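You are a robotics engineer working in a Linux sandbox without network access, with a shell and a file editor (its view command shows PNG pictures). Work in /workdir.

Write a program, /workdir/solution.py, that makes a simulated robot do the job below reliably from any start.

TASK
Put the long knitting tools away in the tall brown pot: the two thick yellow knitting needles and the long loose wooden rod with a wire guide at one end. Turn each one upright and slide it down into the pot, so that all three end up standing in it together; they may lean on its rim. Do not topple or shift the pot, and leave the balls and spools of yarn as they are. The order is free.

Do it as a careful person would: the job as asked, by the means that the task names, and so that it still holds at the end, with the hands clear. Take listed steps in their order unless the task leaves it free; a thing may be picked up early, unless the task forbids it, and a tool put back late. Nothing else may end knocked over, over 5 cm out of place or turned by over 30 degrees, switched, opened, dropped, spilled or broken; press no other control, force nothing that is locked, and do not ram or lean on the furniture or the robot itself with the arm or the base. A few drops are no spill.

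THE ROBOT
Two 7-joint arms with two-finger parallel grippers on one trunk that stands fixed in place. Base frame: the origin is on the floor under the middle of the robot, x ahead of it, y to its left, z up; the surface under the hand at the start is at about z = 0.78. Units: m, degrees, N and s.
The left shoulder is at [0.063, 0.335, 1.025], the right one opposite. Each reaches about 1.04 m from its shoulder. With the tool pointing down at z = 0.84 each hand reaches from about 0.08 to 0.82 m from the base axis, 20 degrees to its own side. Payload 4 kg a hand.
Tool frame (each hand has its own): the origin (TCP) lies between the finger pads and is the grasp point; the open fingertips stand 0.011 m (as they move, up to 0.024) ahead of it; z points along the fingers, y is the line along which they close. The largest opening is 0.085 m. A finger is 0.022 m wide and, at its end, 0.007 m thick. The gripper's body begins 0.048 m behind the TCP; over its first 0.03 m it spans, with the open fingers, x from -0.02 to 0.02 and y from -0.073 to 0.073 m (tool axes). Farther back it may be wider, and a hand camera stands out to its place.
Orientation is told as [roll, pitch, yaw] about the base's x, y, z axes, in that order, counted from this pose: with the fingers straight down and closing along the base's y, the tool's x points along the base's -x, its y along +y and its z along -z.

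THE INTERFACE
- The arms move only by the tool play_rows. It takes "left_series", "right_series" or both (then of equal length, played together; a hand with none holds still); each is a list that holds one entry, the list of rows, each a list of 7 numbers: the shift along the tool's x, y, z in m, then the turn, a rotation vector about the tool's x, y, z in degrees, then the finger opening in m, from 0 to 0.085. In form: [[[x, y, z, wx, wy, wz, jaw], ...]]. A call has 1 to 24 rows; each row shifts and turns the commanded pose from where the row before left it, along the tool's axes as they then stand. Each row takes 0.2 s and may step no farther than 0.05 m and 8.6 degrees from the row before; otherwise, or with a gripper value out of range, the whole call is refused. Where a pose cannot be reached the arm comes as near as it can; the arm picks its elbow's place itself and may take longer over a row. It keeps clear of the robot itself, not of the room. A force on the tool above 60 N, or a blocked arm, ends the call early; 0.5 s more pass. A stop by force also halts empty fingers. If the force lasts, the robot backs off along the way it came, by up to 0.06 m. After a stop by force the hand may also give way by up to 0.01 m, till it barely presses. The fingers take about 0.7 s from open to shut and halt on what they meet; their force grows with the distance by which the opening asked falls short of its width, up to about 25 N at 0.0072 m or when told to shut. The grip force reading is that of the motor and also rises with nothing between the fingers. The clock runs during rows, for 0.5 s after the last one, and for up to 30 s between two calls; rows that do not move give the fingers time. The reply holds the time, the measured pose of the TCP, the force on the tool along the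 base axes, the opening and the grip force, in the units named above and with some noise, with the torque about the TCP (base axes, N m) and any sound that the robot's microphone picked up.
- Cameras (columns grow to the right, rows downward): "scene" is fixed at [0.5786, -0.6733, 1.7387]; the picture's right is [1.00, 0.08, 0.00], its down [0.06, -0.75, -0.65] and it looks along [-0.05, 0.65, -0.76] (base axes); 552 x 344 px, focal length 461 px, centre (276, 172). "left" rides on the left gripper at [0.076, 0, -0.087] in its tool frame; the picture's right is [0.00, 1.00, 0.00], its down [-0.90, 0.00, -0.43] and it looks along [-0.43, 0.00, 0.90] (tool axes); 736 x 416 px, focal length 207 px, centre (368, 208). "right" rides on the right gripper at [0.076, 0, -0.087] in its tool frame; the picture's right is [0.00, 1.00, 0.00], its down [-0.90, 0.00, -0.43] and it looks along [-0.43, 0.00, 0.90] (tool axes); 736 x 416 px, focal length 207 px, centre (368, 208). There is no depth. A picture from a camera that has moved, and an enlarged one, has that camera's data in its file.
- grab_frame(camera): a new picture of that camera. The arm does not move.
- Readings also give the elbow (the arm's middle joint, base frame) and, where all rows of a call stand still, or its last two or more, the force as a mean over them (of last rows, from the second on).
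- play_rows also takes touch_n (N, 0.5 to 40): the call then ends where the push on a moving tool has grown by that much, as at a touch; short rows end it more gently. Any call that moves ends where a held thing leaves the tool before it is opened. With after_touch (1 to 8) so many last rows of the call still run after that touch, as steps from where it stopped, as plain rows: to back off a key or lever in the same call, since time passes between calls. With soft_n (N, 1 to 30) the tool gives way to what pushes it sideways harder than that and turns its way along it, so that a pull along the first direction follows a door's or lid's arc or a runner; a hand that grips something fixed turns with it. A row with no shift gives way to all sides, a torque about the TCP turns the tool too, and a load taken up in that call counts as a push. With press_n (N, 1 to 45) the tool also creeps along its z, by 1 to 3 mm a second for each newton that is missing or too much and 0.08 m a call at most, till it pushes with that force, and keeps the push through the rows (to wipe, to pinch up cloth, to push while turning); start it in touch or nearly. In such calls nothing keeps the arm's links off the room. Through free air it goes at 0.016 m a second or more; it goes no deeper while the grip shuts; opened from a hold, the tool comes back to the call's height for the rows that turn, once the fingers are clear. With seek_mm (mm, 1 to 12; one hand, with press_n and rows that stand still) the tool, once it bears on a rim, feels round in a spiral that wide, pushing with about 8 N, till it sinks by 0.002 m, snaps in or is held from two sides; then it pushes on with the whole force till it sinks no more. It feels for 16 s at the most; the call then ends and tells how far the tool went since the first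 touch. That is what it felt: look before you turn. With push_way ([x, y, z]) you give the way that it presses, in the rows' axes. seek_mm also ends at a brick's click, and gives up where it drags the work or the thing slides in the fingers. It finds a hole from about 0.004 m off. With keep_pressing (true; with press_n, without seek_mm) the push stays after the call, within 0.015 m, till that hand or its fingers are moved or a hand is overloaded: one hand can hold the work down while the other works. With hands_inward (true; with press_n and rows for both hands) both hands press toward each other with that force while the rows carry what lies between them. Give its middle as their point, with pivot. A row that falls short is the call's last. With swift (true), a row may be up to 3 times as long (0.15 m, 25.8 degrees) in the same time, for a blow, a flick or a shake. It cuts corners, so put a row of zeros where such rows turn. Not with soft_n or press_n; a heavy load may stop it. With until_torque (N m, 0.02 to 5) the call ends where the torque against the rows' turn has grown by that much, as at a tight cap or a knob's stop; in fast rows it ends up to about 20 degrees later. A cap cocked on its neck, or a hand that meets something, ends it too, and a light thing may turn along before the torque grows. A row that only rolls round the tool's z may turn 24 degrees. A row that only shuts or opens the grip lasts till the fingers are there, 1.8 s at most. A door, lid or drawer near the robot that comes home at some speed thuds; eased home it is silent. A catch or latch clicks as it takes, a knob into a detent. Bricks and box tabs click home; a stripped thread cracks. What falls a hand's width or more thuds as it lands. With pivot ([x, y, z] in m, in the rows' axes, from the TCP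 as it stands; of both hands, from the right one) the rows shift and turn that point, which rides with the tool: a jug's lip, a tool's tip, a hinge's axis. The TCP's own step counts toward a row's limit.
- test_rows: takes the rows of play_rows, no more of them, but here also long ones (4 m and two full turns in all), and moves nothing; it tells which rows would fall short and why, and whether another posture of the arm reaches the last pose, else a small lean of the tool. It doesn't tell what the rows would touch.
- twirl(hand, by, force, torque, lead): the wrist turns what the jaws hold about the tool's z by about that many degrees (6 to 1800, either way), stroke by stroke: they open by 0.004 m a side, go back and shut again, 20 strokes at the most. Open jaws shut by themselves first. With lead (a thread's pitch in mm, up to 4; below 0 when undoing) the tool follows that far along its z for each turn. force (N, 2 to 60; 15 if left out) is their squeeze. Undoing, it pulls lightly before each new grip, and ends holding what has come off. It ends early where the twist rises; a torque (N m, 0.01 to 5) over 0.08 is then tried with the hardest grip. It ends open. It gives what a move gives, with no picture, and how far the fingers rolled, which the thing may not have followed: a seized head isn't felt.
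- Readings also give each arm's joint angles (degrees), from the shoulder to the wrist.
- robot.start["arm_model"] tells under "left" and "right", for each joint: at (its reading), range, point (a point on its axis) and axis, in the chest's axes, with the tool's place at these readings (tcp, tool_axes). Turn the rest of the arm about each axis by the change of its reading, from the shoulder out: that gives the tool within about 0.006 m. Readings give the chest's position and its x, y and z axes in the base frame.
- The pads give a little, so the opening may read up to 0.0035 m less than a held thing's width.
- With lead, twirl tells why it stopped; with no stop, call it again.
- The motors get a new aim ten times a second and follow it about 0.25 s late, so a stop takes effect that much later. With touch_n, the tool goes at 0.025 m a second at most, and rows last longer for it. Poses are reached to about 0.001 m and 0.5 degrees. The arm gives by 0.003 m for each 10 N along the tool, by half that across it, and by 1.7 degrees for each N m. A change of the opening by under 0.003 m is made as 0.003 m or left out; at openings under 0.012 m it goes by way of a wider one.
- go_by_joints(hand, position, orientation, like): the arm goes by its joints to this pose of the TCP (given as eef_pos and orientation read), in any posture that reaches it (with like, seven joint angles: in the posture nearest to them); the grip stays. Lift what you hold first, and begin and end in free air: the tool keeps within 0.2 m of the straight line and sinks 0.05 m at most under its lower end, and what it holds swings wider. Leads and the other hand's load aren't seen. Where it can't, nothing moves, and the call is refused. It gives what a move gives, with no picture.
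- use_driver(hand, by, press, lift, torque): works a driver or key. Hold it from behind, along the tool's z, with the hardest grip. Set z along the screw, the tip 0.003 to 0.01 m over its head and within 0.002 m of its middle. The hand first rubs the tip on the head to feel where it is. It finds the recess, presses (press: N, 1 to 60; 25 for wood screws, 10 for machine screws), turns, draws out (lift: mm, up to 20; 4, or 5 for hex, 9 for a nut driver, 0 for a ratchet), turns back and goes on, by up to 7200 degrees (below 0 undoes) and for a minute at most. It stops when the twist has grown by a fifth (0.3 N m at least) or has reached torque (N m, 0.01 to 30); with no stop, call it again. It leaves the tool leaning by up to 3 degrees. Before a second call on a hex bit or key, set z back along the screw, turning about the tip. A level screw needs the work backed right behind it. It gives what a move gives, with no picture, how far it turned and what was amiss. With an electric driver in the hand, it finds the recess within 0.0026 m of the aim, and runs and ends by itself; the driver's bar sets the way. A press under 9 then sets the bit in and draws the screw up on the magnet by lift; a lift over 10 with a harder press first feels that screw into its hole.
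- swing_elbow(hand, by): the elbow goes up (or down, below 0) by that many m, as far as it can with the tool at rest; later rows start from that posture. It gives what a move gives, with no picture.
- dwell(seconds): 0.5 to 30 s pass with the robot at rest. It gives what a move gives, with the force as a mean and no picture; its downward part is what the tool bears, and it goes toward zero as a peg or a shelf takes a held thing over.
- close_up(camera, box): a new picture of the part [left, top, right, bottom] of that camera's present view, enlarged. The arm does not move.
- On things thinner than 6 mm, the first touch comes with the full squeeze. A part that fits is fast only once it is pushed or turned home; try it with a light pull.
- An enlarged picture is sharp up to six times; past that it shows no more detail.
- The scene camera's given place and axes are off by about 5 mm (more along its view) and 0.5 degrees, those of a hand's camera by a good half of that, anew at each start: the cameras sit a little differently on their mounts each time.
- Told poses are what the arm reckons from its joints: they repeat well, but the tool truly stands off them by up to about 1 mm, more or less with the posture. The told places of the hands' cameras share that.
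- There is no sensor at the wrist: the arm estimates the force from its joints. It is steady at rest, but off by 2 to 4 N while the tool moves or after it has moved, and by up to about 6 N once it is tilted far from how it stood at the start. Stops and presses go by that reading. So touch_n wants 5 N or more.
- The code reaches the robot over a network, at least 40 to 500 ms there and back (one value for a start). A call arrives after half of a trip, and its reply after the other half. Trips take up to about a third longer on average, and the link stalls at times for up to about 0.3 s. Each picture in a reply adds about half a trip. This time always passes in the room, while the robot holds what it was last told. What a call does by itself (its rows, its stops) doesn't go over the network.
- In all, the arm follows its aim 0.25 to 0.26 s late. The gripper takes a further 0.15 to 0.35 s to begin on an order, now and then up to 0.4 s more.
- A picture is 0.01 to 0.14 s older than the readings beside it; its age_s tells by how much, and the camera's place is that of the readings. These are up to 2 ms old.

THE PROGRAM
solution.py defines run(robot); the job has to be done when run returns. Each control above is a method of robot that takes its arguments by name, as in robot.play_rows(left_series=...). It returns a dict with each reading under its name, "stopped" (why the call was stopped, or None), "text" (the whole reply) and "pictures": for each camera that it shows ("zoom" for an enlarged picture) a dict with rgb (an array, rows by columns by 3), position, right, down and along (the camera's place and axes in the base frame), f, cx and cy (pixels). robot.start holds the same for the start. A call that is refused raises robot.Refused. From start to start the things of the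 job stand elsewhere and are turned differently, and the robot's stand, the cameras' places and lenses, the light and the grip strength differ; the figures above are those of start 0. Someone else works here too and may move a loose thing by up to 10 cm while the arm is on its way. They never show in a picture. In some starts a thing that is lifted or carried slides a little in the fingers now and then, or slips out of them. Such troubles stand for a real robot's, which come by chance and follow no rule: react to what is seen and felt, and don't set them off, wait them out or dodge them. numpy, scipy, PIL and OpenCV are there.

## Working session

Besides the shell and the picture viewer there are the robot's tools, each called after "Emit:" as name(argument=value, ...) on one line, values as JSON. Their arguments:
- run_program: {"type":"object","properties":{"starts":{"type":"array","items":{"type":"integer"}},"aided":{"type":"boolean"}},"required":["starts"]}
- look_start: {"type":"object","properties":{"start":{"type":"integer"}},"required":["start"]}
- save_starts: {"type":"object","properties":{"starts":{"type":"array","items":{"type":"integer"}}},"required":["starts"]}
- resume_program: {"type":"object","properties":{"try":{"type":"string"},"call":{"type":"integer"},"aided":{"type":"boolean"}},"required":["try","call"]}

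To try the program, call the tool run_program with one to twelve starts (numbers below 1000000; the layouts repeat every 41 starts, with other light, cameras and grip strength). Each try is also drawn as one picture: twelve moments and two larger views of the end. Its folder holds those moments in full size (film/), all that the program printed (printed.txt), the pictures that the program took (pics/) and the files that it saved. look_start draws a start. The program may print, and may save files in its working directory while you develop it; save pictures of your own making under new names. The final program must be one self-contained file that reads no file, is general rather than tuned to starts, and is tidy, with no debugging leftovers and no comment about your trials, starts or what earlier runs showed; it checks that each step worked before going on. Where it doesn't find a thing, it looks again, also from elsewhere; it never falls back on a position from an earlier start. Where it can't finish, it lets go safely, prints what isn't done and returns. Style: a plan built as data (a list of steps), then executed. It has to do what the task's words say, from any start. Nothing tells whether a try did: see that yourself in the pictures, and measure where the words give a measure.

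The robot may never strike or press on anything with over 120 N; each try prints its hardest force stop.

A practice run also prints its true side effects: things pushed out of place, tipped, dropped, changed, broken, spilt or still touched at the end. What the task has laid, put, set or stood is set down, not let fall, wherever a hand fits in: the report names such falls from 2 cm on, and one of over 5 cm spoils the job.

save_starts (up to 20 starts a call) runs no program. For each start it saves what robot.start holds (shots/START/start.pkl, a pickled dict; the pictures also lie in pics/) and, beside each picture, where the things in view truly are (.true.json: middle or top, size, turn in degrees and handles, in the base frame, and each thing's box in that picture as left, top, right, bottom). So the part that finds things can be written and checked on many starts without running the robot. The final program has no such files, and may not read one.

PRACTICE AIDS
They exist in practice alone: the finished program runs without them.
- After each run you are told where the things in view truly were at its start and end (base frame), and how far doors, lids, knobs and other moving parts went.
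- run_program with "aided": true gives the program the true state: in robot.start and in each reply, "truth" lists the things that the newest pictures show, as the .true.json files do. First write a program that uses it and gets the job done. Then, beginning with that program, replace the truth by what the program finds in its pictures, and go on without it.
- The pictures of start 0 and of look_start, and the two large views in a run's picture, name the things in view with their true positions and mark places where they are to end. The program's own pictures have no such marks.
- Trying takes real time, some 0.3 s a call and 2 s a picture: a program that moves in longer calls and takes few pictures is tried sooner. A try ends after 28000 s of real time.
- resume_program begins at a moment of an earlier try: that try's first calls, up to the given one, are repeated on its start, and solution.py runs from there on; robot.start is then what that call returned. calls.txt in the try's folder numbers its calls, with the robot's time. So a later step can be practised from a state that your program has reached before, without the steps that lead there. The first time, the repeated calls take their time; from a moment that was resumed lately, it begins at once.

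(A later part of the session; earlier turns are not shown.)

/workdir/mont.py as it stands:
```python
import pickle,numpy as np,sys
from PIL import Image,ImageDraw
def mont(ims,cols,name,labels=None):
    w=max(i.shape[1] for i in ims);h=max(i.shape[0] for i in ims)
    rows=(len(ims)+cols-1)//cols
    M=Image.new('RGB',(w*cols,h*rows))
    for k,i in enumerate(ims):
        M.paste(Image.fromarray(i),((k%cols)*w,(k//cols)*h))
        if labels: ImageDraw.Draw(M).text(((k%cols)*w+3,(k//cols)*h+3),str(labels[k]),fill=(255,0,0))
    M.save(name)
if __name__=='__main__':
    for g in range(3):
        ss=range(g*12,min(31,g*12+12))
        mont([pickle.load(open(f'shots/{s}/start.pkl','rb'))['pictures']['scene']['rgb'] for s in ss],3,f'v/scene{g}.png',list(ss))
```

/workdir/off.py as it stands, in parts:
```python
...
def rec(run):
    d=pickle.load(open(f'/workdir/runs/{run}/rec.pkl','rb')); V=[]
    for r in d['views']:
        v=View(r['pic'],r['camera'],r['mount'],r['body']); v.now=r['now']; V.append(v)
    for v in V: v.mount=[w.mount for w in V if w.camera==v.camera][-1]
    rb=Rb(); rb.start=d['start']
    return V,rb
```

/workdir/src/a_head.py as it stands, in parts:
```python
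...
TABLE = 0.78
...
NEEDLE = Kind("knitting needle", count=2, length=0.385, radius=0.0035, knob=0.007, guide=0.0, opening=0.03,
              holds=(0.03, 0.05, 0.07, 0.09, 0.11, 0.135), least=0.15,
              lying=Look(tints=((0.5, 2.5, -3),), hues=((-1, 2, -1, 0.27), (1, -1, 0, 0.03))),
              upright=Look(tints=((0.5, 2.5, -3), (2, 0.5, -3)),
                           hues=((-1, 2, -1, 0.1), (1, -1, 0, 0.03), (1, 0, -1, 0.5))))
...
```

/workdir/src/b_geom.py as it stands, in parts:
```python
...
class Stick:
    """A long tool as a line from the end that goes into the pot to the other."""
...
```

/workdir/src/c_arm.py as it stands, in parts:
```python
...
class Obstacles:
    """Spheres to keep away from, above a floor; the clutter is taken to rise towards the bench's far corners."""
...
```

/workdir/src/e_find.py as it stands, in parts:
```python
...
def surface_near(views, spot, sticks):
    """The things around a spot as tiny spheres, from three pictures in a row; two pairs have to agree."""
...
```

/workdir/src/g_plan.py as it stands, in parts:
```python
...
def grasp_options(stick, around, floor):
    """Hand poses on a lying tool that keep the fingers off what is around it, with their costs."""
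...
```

```bash
cd /workdir; for s in 0 11 19 10; do echo == $s; grep -v -e "pot score" -e marks -e "\] pot " -e guesses -e stopped runs/012_start$s/log.txt | grep -v "STEP [^c]" | grep -v "STEP c[ao]" | cut -c1-230; done
```

```text
== 0
[6 cpu 9] lying <kni foot [1.007 0.162 0.866] top [ 0.739 -0.113  0.858] h -134 el -1> <kni foot [1.002 0.107 0.897] top [ 0.694 -0.1    0.799] h -146 el -15> <woo foot [0.469 0.139 0.792] top [0.196 0.015 0.792] h -156 el -0>
[6 cpu 9] STEP choose 22.8
[6 cpu 13] grasp right [ 0.    35.     1.     0.     0.05   0.008] cost 0.67 own 0.39 height 0.05080295515967126 [ 11.0383  35.725    7.9067  80.5197 -42.0954  42.3312  66.343 ]
[9 cpu 15] close <kni foot [ 0.733 -0.119  0.856] top [1.002 0.155 0.867] h 46 el 2> <kni foot [ 0.685 -0.105  0.797] top [0.995 0.098 0.898] h 33 el 15>
[9 cpu 19] grasp right [ 0.    35.     1.     0.     0.03   0.008] cost 0.55 own 0.45 height 0.04891550548430945 [  7.253   33.0437   4.9342  86.2039 -43.2088  39.9803  70.5355]
[10 cpu 20] recheck 0.73 [-0.0006 -0.0036 -0.0001] [-0.002  -0.0022 -0.0001]
[10 cpu 20] left 0.0011893538041989555 [-0.0002  0.0005 -0.0011]
[10 cpu 20] width 0.0068
[13 cpu 21] held <kni foot [ 0.456 -0.162  1.028] top [ 0.432 -0.156  1.411] h 166 el 86> [ 0.0172 -0.003  -0.0018] [-0.0089  0.0033 -0.0026]
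[13 cpu 21] still []
[13 cpu 21] way in [-0.018  0.006  0.785] [-0.002 -0.002  0.98 ] [ 0.0287 -0.0104  0.98  ] room 0.015026334038989727 0.01 0.08
[14 cpu 21] glance 0.89 [-0.001  -0.0001  0.0031] [ 0.0006 -0.0001  0.003 ]
[15 cpu 21] glance 0.89 [ 0.002  -0.0001  0.0033] [-0.001  -0.0001  0.0026]
[15 cpu 21] down [-0.0159  0.0058  0.786 ]
[19 cpu 22] standing <kni foot [ 0.428 -0.158  0.797] top [ 0.515 -0.194  1.169] h -23 el 76>
[19 cpu 22] STEP choose 132.6
[19 cpu 26] grasp right [  0.     45.      1.    -36.      0.135   0.008] cost 1.41 own 0.76 height 0.013247977405909883 [-21.5256  47.1902 -23.2862  87.7512 -76.0223  46.2785  88.2367]
[22 cpu 29] close <kni foot [1.002 0.105 0.894] top [ 0.693 -0.102  0.8  ] h -146 el -14>
[22 cpu 33] grasp right [  0.     35.      1.    -36.      0.135   0.013] cost 1.68 own 1.21 height 0.01260385349979809 [-12.9515  49.7439 -12.6183  68.9352 -59.1861  58.175   64.4862]
[23 cpu 33] recheck 0.89 [-0.0074 -0.0047 -0.0021] [-0.0069 -0.0052 -0.0026]
[23 cpu 33] left 0.0014424878348306797 [ 0.0013 -0.0002 -0.0007]
[23 cpu 33] width 0.0068
[26 cpu 35] held <kni foot [ 0.443 -0.164  1.034] top [ 0.428 -0.156  1.418] h 153 el 87> [ 0.0031 -0.0019  0.0039] [-0.012   0.0077  0.0035]
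[26 cpu 35] still [0.8]
[26 cpu 36] way in [0.006 0.022 0.785] [0.002 0.018 0.98 ] [0.0086 0.0222 0.98  ] room 0.00988922972372517 0.01 0.02244084825319606
[27 cpu 36] glance 0.86 [ 0.0003 -0.0002  0.    ] [ 0.0005 -0.0003  0.    ]
[28 cpu 36] glance 0.87 [ 0.0006 -0.0007  0.0095] [ 0.0002 -0.0004  0.0085]
[28 cpu 36] down [0.0068 0.0205 0.7836]
[32 cpu 37] standing <kni foot [ 0.412 -0.146  0.8  ] top [ 0.522 -0.221  1.16 ] h -35 el 70> <kni foot [ 0.443 -0.15   0.797] top [ 0.498 -0.213  1.172] h -49 el 77>
[32 cpu 37] STEP choose 246.0
[32 cpu 39] grasp right [0.     0.     1.     0.     0.035  0.0185] cost 2.53 own 1.36 height 0.002278477524775391 [ 60.2261  18.1567  -5.9428 103.6613   2.2323  58.2358 -42.5683]
[35 cpu 41] close <woo foot [0.185 0.012 0.789] top [0.459 0.135 0.785] h 24 el -1>
[35 cpu 43] grasp right [0.     0.     1.     0.     0.035  0.0185] cost 1.88 own 1.11 height 0.005402572748806178 [ 59.7261  18.1593  -7.4742 104.4069   2.1826  58.105  -43.871 ]
[36 cpu 43] recheck 0.84 [ 0.0006 -0.0013  0.    ] [ 0.0004 -0.001   0.    ]
[36 cpu 43] left 0.0032036839701606134 [ 0.0009  0.0007 -0.005 ]
[36 cpu 43] width 0.0127
[39 cpu 46] held <woo foot [ 0.458 -0.182  0.996] top [ 0.44  -0.159  1.295] h 129 el 84> [ 0.0185 -0.0182 -0.0334] [ 0.0005  0.0041 -0.0348]
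[39 cpu 46] still [0.68 0.71]
[42 cpu 47] held <woo foot [ 0.441 -0.161  1.042] top [ 0.439 -0.162  1.342] h -138 el 89> [0.001  0.     0.0121] [-0.0013 -0.0012  0.012 ]
[42 cpu 47] still [0.66 0.7 ]
[42 cpu 48] way in [-0.022 -0.01   0.785] [-0.018 -0.006  0.98 ] [-0.0217  0.0016  0.98  ] room 0.007362840056087369 0.005786169978258569 0.023106855713553455
[43 cpu 48] glance 0.58 [ 0.0005 -0.0005  0.    ] [ 0.0006 -0.0006  0.    ]
[44 cpu 48] glance 0.83 [ 0.0005 -0.0005  0.    ] [ 0.0001 -0.0001 -0.    ]
[44 cpu 48] down [-0.0216 -0.0111  0.7833]
[48 cpu 49] standing <kni foot [ 0.44  -0.141  0.8  ] top [ 0.506 -0.21   1.172] h -47 el 76> <kni foot [ 0.402 -0.18   0.8  ] top [ 0.525 -0.216  1.162] h -16 el 71> <woo foot [ 0.456 -0.196  0.756] top [ 0.423 -0.144  1.049] h 1
[48 cpu 50] END 391.4
== 11
[6 cpu 8] lying <kni foot [1.102 0.264 0.867] top [ 0.836 -0.012  0.858] h -134 el -1> <kni foot [1.098 0.21  0.896] top [0.79 0.   0.8 ] h -146 el -14> <woo foot [0.566 0.239 0.791] top [0.294 0.112 0.79 ] h -155 el -0>
[6 cpu 8] STEP choose 26.3
[6 cpu 11] grasp right [ 0.    45.     1.     0.     0.05   0.008] cost 0.74 own 0.39 height 0.05099098266269875 [ 11.5479  47.2172   0.9266  68.5751 -49.9562  33.8051  70.0989]
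[9 cpu 13] close <kni foot [1.102 0.261 0.868] top [ 0.835 -0.015  0.855] h -134 el -2> <kni foot [ 0.788 -0.003  0.796] top [1.094 0.207 0.895] h 34 el 15>
[9 cpu 17] grasp right [ 0.    45.     1.     0.     0.03   0.008] cost 0.56 own 0.45 height 0.04856961516616998 [  8.7869  45.0675  -1.5353  74.0869 -52.6885  31.6215  75.5068]
[10 cpu 17] recheck 0.74 [-0.0062 -0.0065 -0.0003] [-0.0063 -0.0064 -0.0003]
[10 cpu 17] left 0.00047952137383710266 [ 0.0001 -0.0001 -0.0005]
[10 cpu 17] width 0.0067
[13 cpu 19] held <kni foot [ 0.54  -0.058  1.031] top [ 0.538 -0.058  1.415] h 174 el 90> [-0.0021  0.0002  0.0005] [-0.0024  0.0003  0.0005]
[13 cpu 19] still []
[13 cpu 19] way in [-0.018  0.006  0.785] [ 0.002 -0.002  0.98 ] [ 0.0287 -0.0104  0.98  ] room 0.015026334038989727 0.01 0.08
[14 cpu 19] glance 0.89 [ 0.0002  0.0002 -0.0061] [-0.0002  0.0002 -0.006 ]
[15 cpu 19] glance 0.9 [-0.0003 -0.      0.0005] [-0.0002  0.     -0.0005]
[15 cpu 19] down [-0.015   0.0044  0.7883]
[19 cpu 20] standing <kni foot [ 0.526 -0.052  0.797] top [ 0.624 -0.085  1.167] h -18 el 74>
[19 cpu 20] STEP choose 147.6
[19 cpu 24] grasp right [  0.     35.      1.    -18.      0.11    0.008] cost 1.61 own 0.54 height 0.008960475656323963 [  3.136   50.5952 -12.7001  65.7161 -49.2692  33.5804  57.8641]
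[22 cpu 27] close <kni foot [0.792 0.    0.797] top [1.099 0.209 0.897] h 34 el 15>
[22 cpu 31] grasp right [  0.     45.      1.    -36.      0.135   0.013] cost 2.94 own 2.04 height 0.014703186040965321 [  5.3535  56.6806   6.5579  60.6452 -87.1411  56.128   71.1567]
[23 cpu 31] recheck 0.6 [-0.0167 -0.0115 -0.0055] [-0.0166 -0.0116 -0.0056]
[23 cpu 31] left 0.0011009738059408077 [ 0.0002  0.0005 -0.0009]
[23 cpu 31] width 0.0067
[26 cpu 33] held <kni foot [ 0.537 -0.059  1.027] top [ 0.535 -0.062  1.411] h -129 el 89> [-0.0027 -0.001  -0.0025] [-0.0051 -0.0016 -0.0025]
[26 cpu 33] still [0.82]
[26 cpu 34] way in [-0.014 -0.018  0.785] [-0.01 -0.01  0.98] [-0.0053 -0.03    0.98  ] room 0.011196491498017245 0.01 0.023224109351760995
[27 cpu 34] glance 0.86 [-0.0003 -0.0001 -0.003 ] [ 0.0006 -0.0003 -0.003 ]
[28 cpu 34] glance 0.87 [-0.0003 -0.0002 -0.0055] [-0.0006 -0.0001 -0.0065]
[28 cpu 34] down [-0.013  -0.0189  0.781 ]
[32 cpu 35] standing <kni foot [ 0.536 -0.073  0.797] top [ 0.616 -0.079  1.173] h -4 el 78> <kni foot [ 0.537 -0.046  0.797] top [ 0.627 -0.085  1.169] h -23 el 75>
[32 cpu 35] STEP choose 275.0
[32 cpu 36] grasp right [0.     0.     1.     0.     0.035  0.0185] cost 1.82 own 1.36 height 0.0022989206246938343 [ 61.814   33.9664   3.5961  77.6218  -2.0937  68.3911 -33.0732]
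[35 cpu 38] close <woo foot [0.286 0.111 0.788] top [0.558 0.238 0.789] h 25 el 0>
[35 cpu 40] grasp right [0.     0.     1.     0.     0.035  0.0185] cost 1.39 own 1.36 height 0.0023155937026406725 [ 62.0771  33.4414   2.7537  78.8466  -1.5508  67.6369 -34.3021]
[36 cpu 40] recheck 0.82 [0.003  0.0006 0.    ] [0.0024 0.0019 0.    ]
[36 cpu 40] left 0.0037336714371217898 [ 0.0001 -0.0003 -0.0043]
[36 cpu 40] width 0.0127
[39 cpu 41] held <woo foot [ 0.542 -0.058  1.003] top [ 0.541 -0.062  1.303] h -111 el 89> [ 0.0018  0.0009 -0.027 ] [ 0.0002 -0.0028 -0.027 ]
[39 cpu 41] still [0.55 0.08]
[39 cpu 42] standing <kni foot [ 0.516 -0.09   0.771] top [ 0.617 -0.047  1.139] h 23 el 73> <kni foot [ 0.523 -0.047  0.797] top [ 0.617 -0.123  1.161] h -39 el 72>
[39 cpu 43] way in [0.014 0.018 0.785] [-0.002  0.018  0.98 ] [-0.0047  0.0266  0.98  ] room 0.00988922972372517 0.01 0.027552269380888873
[40 cpu 43] glance 0.8 [ 0.     -0.0001  0.006 ] [-0.0014  0.0002  0.0059]
[41 cpu 43] glance 0.89 [-0.0012  0.0001  0.0089] [-0.0003 -0.0001  0.009 ]
[41 cpu 43] down [0.0154 0.0187 0.7766]
[45 cpu 44] standing <kni foot [ 0.529 -0.071  0.8  ] top [ 0.617 -0.081  1.174] h -7 el 77> <kni foot [ 0.51  -0.057  0.8  ] top [ 0.639 -0.084  1.16 ] h -12 el 70> <woo foot [ 0.554 -0.076  0.791] top [ 0.487 -0.035  1.08 ] h 14
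[45 cpu 45] END 412.8
== 19
[6 cpu 7] lying <kni foot [1.102 0.212 0.868] top [ 0.835 -0.063  0.857] h -134 el -2> <kni foot [1.095 0.155 0.897] top [ 0.788 -0.052  0.797] h -146 el -15> <woo foot [0.565 0.19  0.79 ] top [0.293 0.064 0.789] h -155 el -0>
[6 cpu 7] STEP choose 19.5
[6 cpu 11] grasp right [ 0.    45.     1.     0.     0.05   0.008] cost 0.67 own 0.39 height 0.05044680282625047 [  6.4813  45.9992   0.6198  71.4968 -53.5974  35.8926  77.2044]
[9 cpu 13] close <kni foot [1.098 0.208 0.867] top [ 0.831 -0.068  0.855] h -134 el -2> <kni foot [1.088 0.151 0.893] top [ 0.781 -0.058  0.795] h -146 el -15>
[9 cpu 17] grasp right [ 0.    45.     1.     0.     0.03   0.008] cost 0.51 own 0.45 height 0.048521358164251294 [  4.1627  43.8046  -0.4239  76.4714 -56.1887  35.1912  82.1817]
[10 cpu 17] recheck 0.81 [-0.0044 -0.0041 -0.0002] [-0.0043 -0.0042 -0.0002]
[10 cpu 17] left 0.000808609090168387 [ 0.0006 -0.0004 -0.0004]
[10 cpu 17] width 0.0067
[13 cpu 19] held <kni foot [ 0.539 -0.11   1.022] top [ 0.539 -0.112  1.406] h -98 el 90> [-0.0004 -0.0015 -0.0085] [-0.0008 -0.0022 -0.0085]
[13 cpu 19] still []
[13 cpu 19] way in [-0.018  0.006  0.785] [-0.002 -0.002  0.98 ] [ 0.0287 -0.0104  0.98  ] room 0.015026334038989727 0.01 0.08
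[14 cpu 19] glance 0.9 [ 0.0002  0.     -0.    ] [ 0.0001  0.     -0.    ]
[15 cpu 19] glance 0.89 [ 0.0013 -0.0005  0.0124] [ 0.0009 -0.0005  0.0115]
[15 cpu 19] down [-0.0183  0.0064  0.7833]
[19 cpu 20] standing <kni foot [ 0.523 -0.102  0.797] top [ 0.623 -0.139  1.166] h -20 el 74>
[19 cpu 20] STEP choose 114.5
[19 cpu 24] grasp right [  0.     35.      1.    -18.      0.11    0.008] cost 1.63 own 0.56 height 0.008809242323825295 [ -2.7147  48.779  -13.7043  69.7815 -51.6922  35.7023  63.7995]
[22 cpu 27] close <kni foot [ 0.79  -0.051  0.797] top [1.097 0.157 0.897] h 34 el 15>
[22 cpu 31] grasp right [  0.      45.       1.     -36.       0.135    0.0202] cost 2.99 own 2.31 height 0.017447024321928017 [  1.488   55.7916   9.3494  62.9324 -87.9427  61.7928  73.5883]
[23 cpu 31] recheck 0.9 [ 0. -0. -0.] [ 0.0002 -0.0002 -0.0002]
[23 cpu 31] left 0.00041295548936869596 [ 0.0003 -0.0003 -0.0081]
[23 cpu 31] width 0.0067
[26 cpu 33] held <kni foot [ 0.541 -0.114  1.025] top [ 0.537 -0.111  1.409] h 144 el 89> [-0.0002 -0.0023 -0.0054] [-0.0029  0.0008 -0.0054]
[26 cpu 33] still [0.81]
[26 cpu 34] way in [-0.018 -0.014  0.785] [-0.006 -0.014  0.98 ] [-0.0053 -0.03    0.98  ] room 0.010982984898836153 0.01 0.025849385880145036
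[27 cpu 34] glance 0.87 [ 0.0004 -0.0001 -0.    ] [ 0.0005 -0.0001 -0.    ]
[28 cpu 34] glance 0.85 [-0.0002  0.0001  0.0005] [ 0.0002 -0.0001 -0.0005]
[28 cpu 34] down [-0.0165 -0.0137  0.7807]
[32 cpu 35] standing <kni foot [ 0.519 -0.127  0.8  ] top [ 0.625 -0.131  1.169] h -2 el 74> <kni foot [ 0.513 -0.104  0.797] top [ 0.639 -0.138  1.158] h -15 el 70>
[32 cpu 35] STEP choose 215.4
[32 cpu 37] grasp left [0.     0.     1.     0.     0.035  0.0185] cost 1.89 own 1.36 height 0.0022968407948457115 [ 53.688   14.2445  12.626  109.9729  -3.597   56.1266 -64.3128]
[35 cpu 38] close <woo foot [0.533 0.174 0.783] top [0.26  0.048 0.788] h -155 el 1>
[35 cpu 39] grasp left [ 0.      0.     -1.      0.      0.035   0.0185] cost 1.91 own 1.53 height 0.002673952294145132 [ 31.1278  28.3991  16.4086  89.6338  -9.2468  63.9151 -37.2413]
[38 cpu 42] close <woo foot [0.291 0.062 0.787] top [0.564 0.188 0.789] h 25 el 0>
[38 cpu 43] grasp left [0.     0.     1.     0.     0.035  0.0185] cost 1.58 own 1.35 height 0.0024333258155205817 [ 54.2364  14.321   12.4437 110.3729  -3.2762  55.5256 -65.1726]
[39 cpu 43] recheck 0.74 [-0.0275 -0.0119 -0.0002] [-0.0274 -0.0123 -0.0002]
[39 cpu 43] SETBACK the wooden rod has moved
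[46 cpu 47] standing <kni foot [ 0.518 -0.124  0.8  ] top [ 0.624 -0.127  1.169] h -2 el 74> <kni foot [ 0.512 -0.102  0.794] top [ 0.638 -0.134  1.155] h -14 el 70>
[46 cpu 48] lying <woo foot [0.562 0.188 0.79 ] top [0.289 0.062 0.79 ] h -155 el -0>
[46 cpu 48] STEP choose 290.5
[46 cpu 50] grasp right [0.     0.     1.     0.     0.035  0.0185] cost 1.94 own 1.36 height 0.002271735160720101 [ 58.9816  28.3402   2.8013  87.6135  -1.4547  64.0442 -31.0408]
[49 cpu 50] close <woo foot [0.286 0.06  0.787] top [0.558 0.186 0.784] h 25 el -1>
[49 cpu 53] grasp right [0.     0.     1.     0.     0.035  0.0185] cost 1.24 own 1.13 height 0.005170083454911323 [ 57.4884  28.8051   0.6544  87.4321  -0.7397  64.3232 -31.7814]
[50 cpu 53] recheck 0.77 [-0.0004  0.0009 -0.    ] [-0.0001  0.0003 -0.    ]
[50 cpu 53] left 0.0053633946195723835 [-0.0003  0.0004 -0.0027]
[50 cpu 53] width 0.0129
[53 cpu 55] held <woo foot [ 0.538 -0.112  1.012] top [ 0.54  -0.11   1.312] h 42 el 89> [-0.0025 -0.0005 -0.0181] [ 0.0008  0.0016 -0.0181]
[53 cpu 55] still [0.79 0.65]
[53 cpu 56] way in [0.01  0.022 0.785] [0.002 0.018 0.98 ] [-0.0207  0.0174  0.98  ] room 0.007928892306712204 0.0057748745158420454 0.03740956772527066
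[54 cpu 56] glance 0.63 [-0.0001  0.0002 -0.003 ] [ 0.0003 -0.     -0.003 ]
[55 cpu 56] glance 0.86 [-0.0004 -0.      0.006 ] [-0.     -0.0002  0.006 ]
[55 cpu 56] down [0.0119 0.0209 0.7846]
[59 cpu 57] standing <kni foot [ 0.52 -0.12  0.8 ] top [ 0.624 -0.131  1.169] h -6 el 74> <kni foot [ 0.513 -0.097  0.8  ] top [ 0.64  -0.138  1.16 ] h -18 el 70> <woo foot [ 0.557 -0.097  0.802] top [ 0.482 -0.102  1.093] h -176 
[59 cpu 59] END 398.7
== 10
[6 cpu 9] lying <kni foot [1.052 0.064 0.869] top [ 0.785 -0.212  0.857] h -134 el -2> <kni foot [1.044 0.006 0.896] top [ 0.737 -0.202  0.798] h -146 el -15> <woo foot [0.514 0.038 0.79 ] top [ 0.242 -0.088  0.791] h -155 el 0>
[6 cpu 9] STEP choose 19.5
[6 cpu 12] grasp right [ 0.    35.     1.     0.     0.05   0.008] cost 0.6 own 0.39 height 0.0505450713826916 [ -5.2883  41.5233  -1.7533  69.8585 -35.5976  49.1947  69.2563]
[9 cpu 14] close <kni foot [ 0.779 -0.219  0.855] top [1.046 0.057 0.865] h 46 el 1> <kni foot [ 1.035 -0.001  0.892] top [ 0.728 -0.208  0.791] h -146 el -15>
[9 cpu 18] grasp right [ 0.    35.     1.     0.     0.03   0.008] cost 0.48 own 0.45 height 0.04754668335912893 [ -9.2241  39.5542  -4.7002  74.3013 -34.8302  47.8017  71.7682]
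[10 cpu 18] recheck 0.68 [-0.002  -0.0023 -0.0001] [-0.0024 -0.0018 -0.0001]
[10 cpu 18] left 0.0017651979240760703 [-0.0006  0.001  -0.0013]
[10 cpu 18] width 0.0068
[13 cpu 19] held <kni foot [ 0.488 -0.259  1.018] top [ 0.488 -0.258  1.402] h 109 el 90> [-0.0007 -0.0005 -0.0115] [-0.0015  0.0008 -0.0115]
[13 cpu 19] still []
[13 cpu 20] way in [-0.014  0.014  0.785] [-0.002  0.002  0.98 ] [ 0.0234 -0.0196  0.98  ] room 0.014201010126776673 0.01 0.08
[14 cpu 20] glance 0.9 [-0.0001  0.      0.    ] [ 0.0002 -0.0001 -0.    ]
[15 cpu 20] glance 0.8 [ 0.0001 -0.0001  0.0005] [-0.      0.     -0.0005]
[15 cpu 20] down [-0.0153  0.0151  0.7827]
[19 cpu 20] standing <kni foot [ 0.468 -0.236  0.799] top [ 0.567 -0.328  1.159] h -43 el 69>
[19 cpu 20] STEP choose 112.1
[19 cpu 24] grasp right [ 0.    12.     1.    18.     0.11   0.008] cost 1.07 own 0.56 height 0.008772578722349378 [22.1579 37.01    4.714  76.7839 12.6591 36.0297  6.1245]
[22 cpu 26] close <kni foot [ 0.727 -0.208  0.794] top [ 1.035 -0.001  0.893] h 34 el 15>
[22 cpu 30] SETBACK no grasp on the knitting needle was found
[29 cpu 35] standing <kni foot [ 0.468 -0.235  0.799] top [ 0.568 -0.33   1.158] h -44 el 69>
[29 cpu 37] lying <kni foot [1.045 0.008 0.897] top [ 0.738 -0.201  0.798] h -146 el -15> <woo foot [0.513 0.037 0.79 ] top [ 0.241 -0.089  0.79 ] h -155 el 0>
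[29 cpu 37] STEP choose 172.8
[29 cpu 41] grasp right [ 0.    12.     1.    18.     0.135  0.008] cost 0.99 own 0.62 height 0.014690199176383478 [21.0084 41.9995  1.0652 67.0678 15.4424 41.4158  4.402 ]
[32 cpu 41] close <kni foot [ 0.728 -0.209  0.794] top [ 1.036 -0.001  0.892] h 34 el 15>
[32 cpu 46] grasp right [0.     0.     1.     0.     0.03   0.0202] cost 2.19 own 1.67 height 0.005253323992881809 [ 17.8087  44.8252  24.6704  60.0398 -27.1896  67.0661  40.7815]
[33 cpu 46] recheck 0.81 [ 0.0009 -0.0014  0.    ] [ 0.0001 -0.0002  0.    ]
[33 cpu 46] left 0.004901581540700465 [-0.0016 -0.0007 -0.0034]
[33 cpu 46] width 0.0068
[36 cpu 48] held <kni foot [ 0.505 -0.278  1.012] top [ 0.487 -0.258  1.395] h 134 el 86> [ 0.0159 -0.0168 -0.0185] [-0.0032  0.0034 -0.0194]
[36 cpu 48] still [0.81]
[36 cpu 48] way in [-0.022 -0.006  0.785] [-0.014 -0.006  0.98 ] [ 0.0053 -0.03    0.98  ] room 0.011076639851839837 0.01 0.028117637366756976
[37 cpu 48] glance 0.82 [-0.0002  0.0002  0.    ] [-0.0001  0.0001  0.    ]
[38 cpu 48] glance 0.83 [ 0.0006 -0.0004  0.0035] [ 0.0004 -0.0003  0.0025]
[38 cpu 48] down [-0.0215 -0.0078  0.7818]
[42 cpu 50] standing <kni foot [ 0.465 -0.266  0.803] top [ 0.559 -0.316  1.172] h -28 el 74> <kni foot [ 0.472 -0.236  0.8  ] top [ 0.567 -0.331  1.16 ] h -45 el 70>
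[42 cpu 50] STEP choose 268.4
[42 cpu 51] grasp right [0.     0.     1.     0.     0.045  0.0185] cost 1.94 own 1.39 height 0.0023226952079442587 [ 47.5406  11.5369  -2.0136 113.1618   0.4818  55.3383 -24.9188]
[45 cpu 51] close <woo foot [ 0.237 -0.089  0.789] top [0.509 0.037 0.783] h 25 el -1>
[45 cpu 54] grasp right [0.     0.     1.     0.     0.035  0.0185] cost 1.1 own 0.91 height 0.00797415844435534 [ 45.8467  11.4958  -4.6229 113.6866   0.4494  56.0158 -25.7985]
[46 cpu 54] recheck 0.78 [-0.0009  0.002   0.    ] [ 0.     -0.0001 -0.    ]
[46 cpu 54] left 0.003501681565454296 [ 0.0004  0.0001 -0.0045]
[46 cpu 54] width 0.0127
[49 cpu 56] held <woo foot [ 0.493 -0.268  0.994] top [ 0.491 -0.263  1.294] h 106 el 89> [ 0.0023 -0.0056 -0.0358] [ 0.0019 -0.0016 -0.0358]
[49 cpu 56] still [0.78 0.61]
[52 cpu 57] held <woo foot [ 0.49  -0.263  1.042] top [ 0.489 -0.262  1.342] h 124 el 90> [-0.0002 -0.0007  0.012 ] [-0.0008 -0.0004  0.012 ]
[52 cpu 57] still [0.76 0.62]
[52 cpu 58] way in [0.018 0.018 0.785] [0.01  0.018 0.98 ] [0.0047 0.0266 0.98  ] room 0.006263143878812972 0.006188698429688728 0.056008531729000534
[53 cpu 58] glance 0.52 [ 0.001  -0.0001 -0.021 ] [ 0.0012 -0.0003 -0.021 ]
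[54 cpu 58] glance 0.88 [-0.0009  0.0002  0.018 ] [-0.0007 -0.      0.018 ]
[54 cpu 58] down [0.0182 0.0173 0.7809]
[58 cpu 60] standing <kni foot [ 0.465 -0.263  0.8  ] top [ 0.549 -0.322  1.17 ] h -35 el 74> <kni foot [ 0.469 -0.238  0.8  ] top [ 0.561 -0.333  1.16 ] h -46 el 70> <woo foot [ 0.512 -0.27   0.805] top [ 0.455 -0.209  1.093] h 1
[58 cpu 61] END 393.5
```

View /workdir/runs/012_start19/film.png

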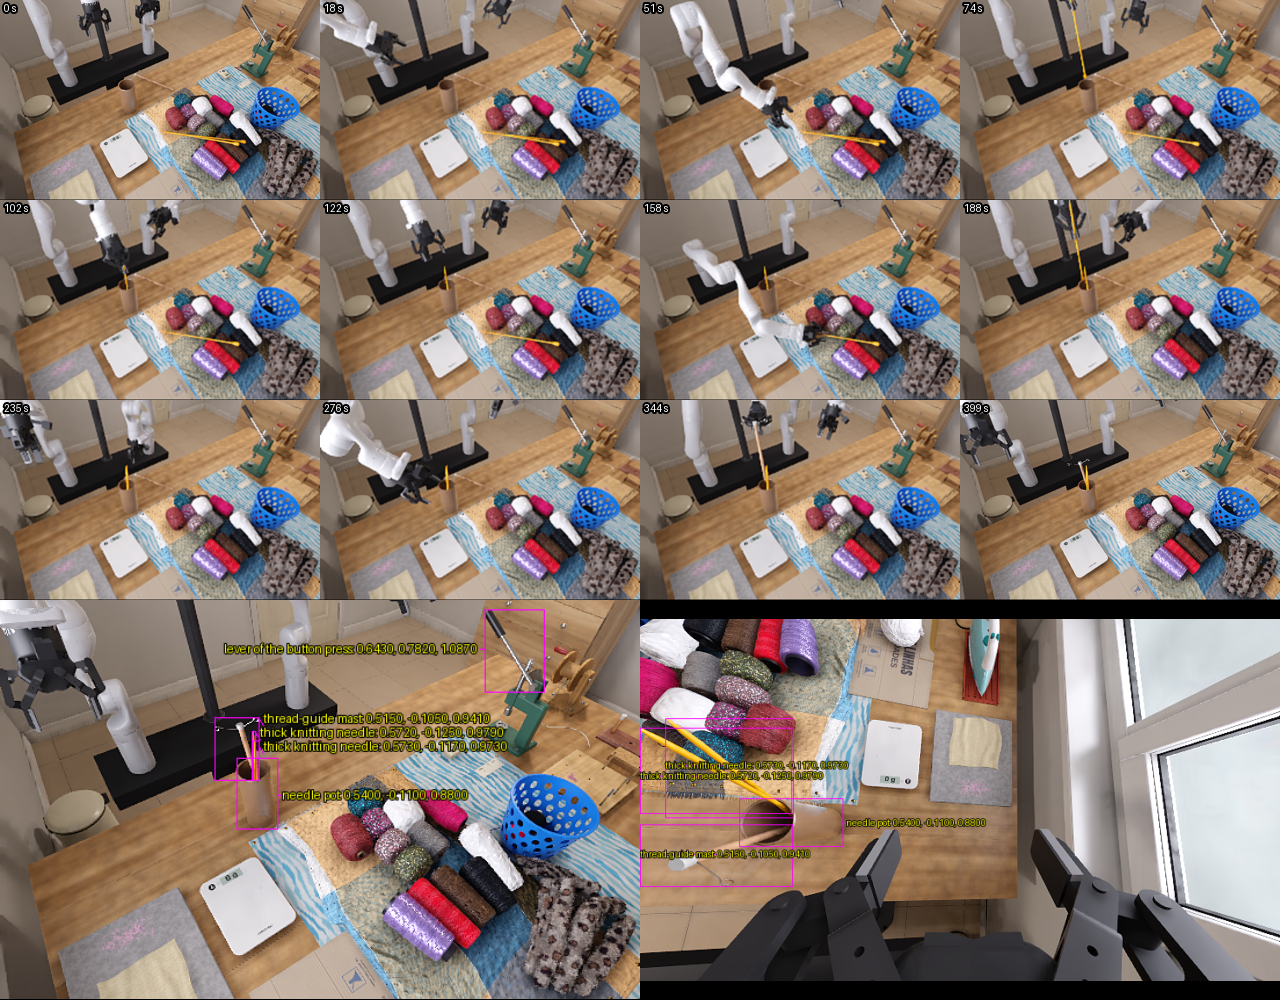

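```bash
cd /workdir && cat > t20.py <<'EOF'
from off import *
from mont import mont
import sys
ims=[];lab=[]
for run,i,ft,tp in (('012_start10',19,(1.035,-.001,.893),(.727,-.208,.794)),('012_start11',19,(1.099,.209,.897),(.792,0,.797)),('012_start0',19,(1.002,.105,.894),(.693,-.102,.8))):
    V,rb=rec(run); vs=[V[i],V[i+2],V[i+1]]; s=Stick(NEEDLE,np.array(ft),np.array(tp))
    g=surface_near(vs,s.top-.1*s.axis,[s]); g=g[g[:,2]>TABLE+.022]
    im=cv2.resize(vs[1].rgb,None,fx=1.3,fy=1.3); ims.append(im); lab.append(run)
    # plan view
    W=540; top=np.full((W,957,3),255,np.uint8); c=s.top-.07*s.axis
    px=lambda p:np.int32(np.stack([478-(p[...,1]-c[1])*2000,270-(p[...,0]-c[0])*2000],-1))
    for p in g[np.argsort(g[:,2])]:
        col=cv2.applyColorMap(np.uint8([[np.clip((p[2]-.79)/.12*255,0,255)]]),cv2.COLORMAP_JET)[0,0][::-1]
        cv2.circle(top,tuple(px(p[:3]).tolist()),3,col.tolist(),-1)
    cv2.line(top,tuple(px(s.foot).tolist()),tuple(px(s.top).tolist()),(0,0,0),2)
    for h in NEEDLE.holds: cv2.circle(top,tuple(px(s.top-h*s.axis).tolist()),6,(0,0,0),1)
    ims.append(top); lab.append('plan')
    (ch,P,A,H,C),ways=grasp_options(s,Obstacles(g,0.,.02),min(s.top[2]-.0035,TABLE+.02))
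    o=np.argsort(C)[:8]; print(run,len(C)); print(np.c_[ch[o],H[o],C[o],-A[o,2,2]])
mont(ims,2,'v/a.png',lab)
EOF
python3 t20.py
```

```text
012_start10 517
[[  0.      0.      1.    -36.      0.135   0.008   0.011   0.765   0.782]
 [  0.     12.      1.    -36.      0.135   0.008   0.011   0.903   0.711]
 [  0.      0.     -1.    -36.      0.135   0.008   0.011   0.965   0.782]
 [  0.      0.      1.    -36.      0.135   0.013   0.015   1.015   0.782]
 [  0.     12.      1.    -36.      0.135   0.013   0.015   1.015   0.711]
 [  0.     12.     -1.    -36.      0.135   0.008   0.011   1.103   0.711]
 [  0.      0.      1.    -18.      0.135   0.008   0.015   1.207   0.919]
 [  0.      0.     -1.    -36.      0.135   0.013   0.015   1.215   0.782]]
012_start11 453
[[  0.      0.      1.    -36.      0.11    0.013   0.009   1.032   0.781]
 [  0.     25.      1.    -36.      0.135   0.013   0.015   1.041   0.598]
 [  0.     12.      1.    -18.      0.135   0.008   0.015   1.051   0.844]
 [  0.     12.      1.      0.      0.135   0.008   0.02    1.088   0.89 ]
 [  0.      0.      1.    -36.      0.135   0.008   0.012   1.102   0.781]
 [  0.     12.      1.    -36.      0.135   0.013   0.015   1.115   0.71 ]
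 [  0.      0.      1.    -18.      0.135   0.008   0.015   1.117   0.918]
 [  0.      0.      1.    -18.      0.135   0.013   0.02    1.117   0.918]]
012_start0 384
[[  0.     12.      1.      0.      0.135   0.013   0.023   0.948   0.897]
 [  0.     12.      1.    -18.      0.135   0.008   0.013   1.      0.851]
 [  0.     12.      1.    -36.      0.135   0.013   0.013   1.015   0.716]
 [  0.     12.      1.      0.      0.135   0.008   0.018   1.023   0.897]
 [  0.     12.      1.    -36.      0.135   0.008   0.009   1.039   0.716]
 [  0.      0.      1.    -18.      0.135   0.008   0.013   1.055   0.922]
 [  0.      0.      1.    -36.      0.11    0.013   0.007   1.067   0.784]
 [  0.      0.      1.    -36.      0.135   0.013   0.014   1.077   0.784]]
```

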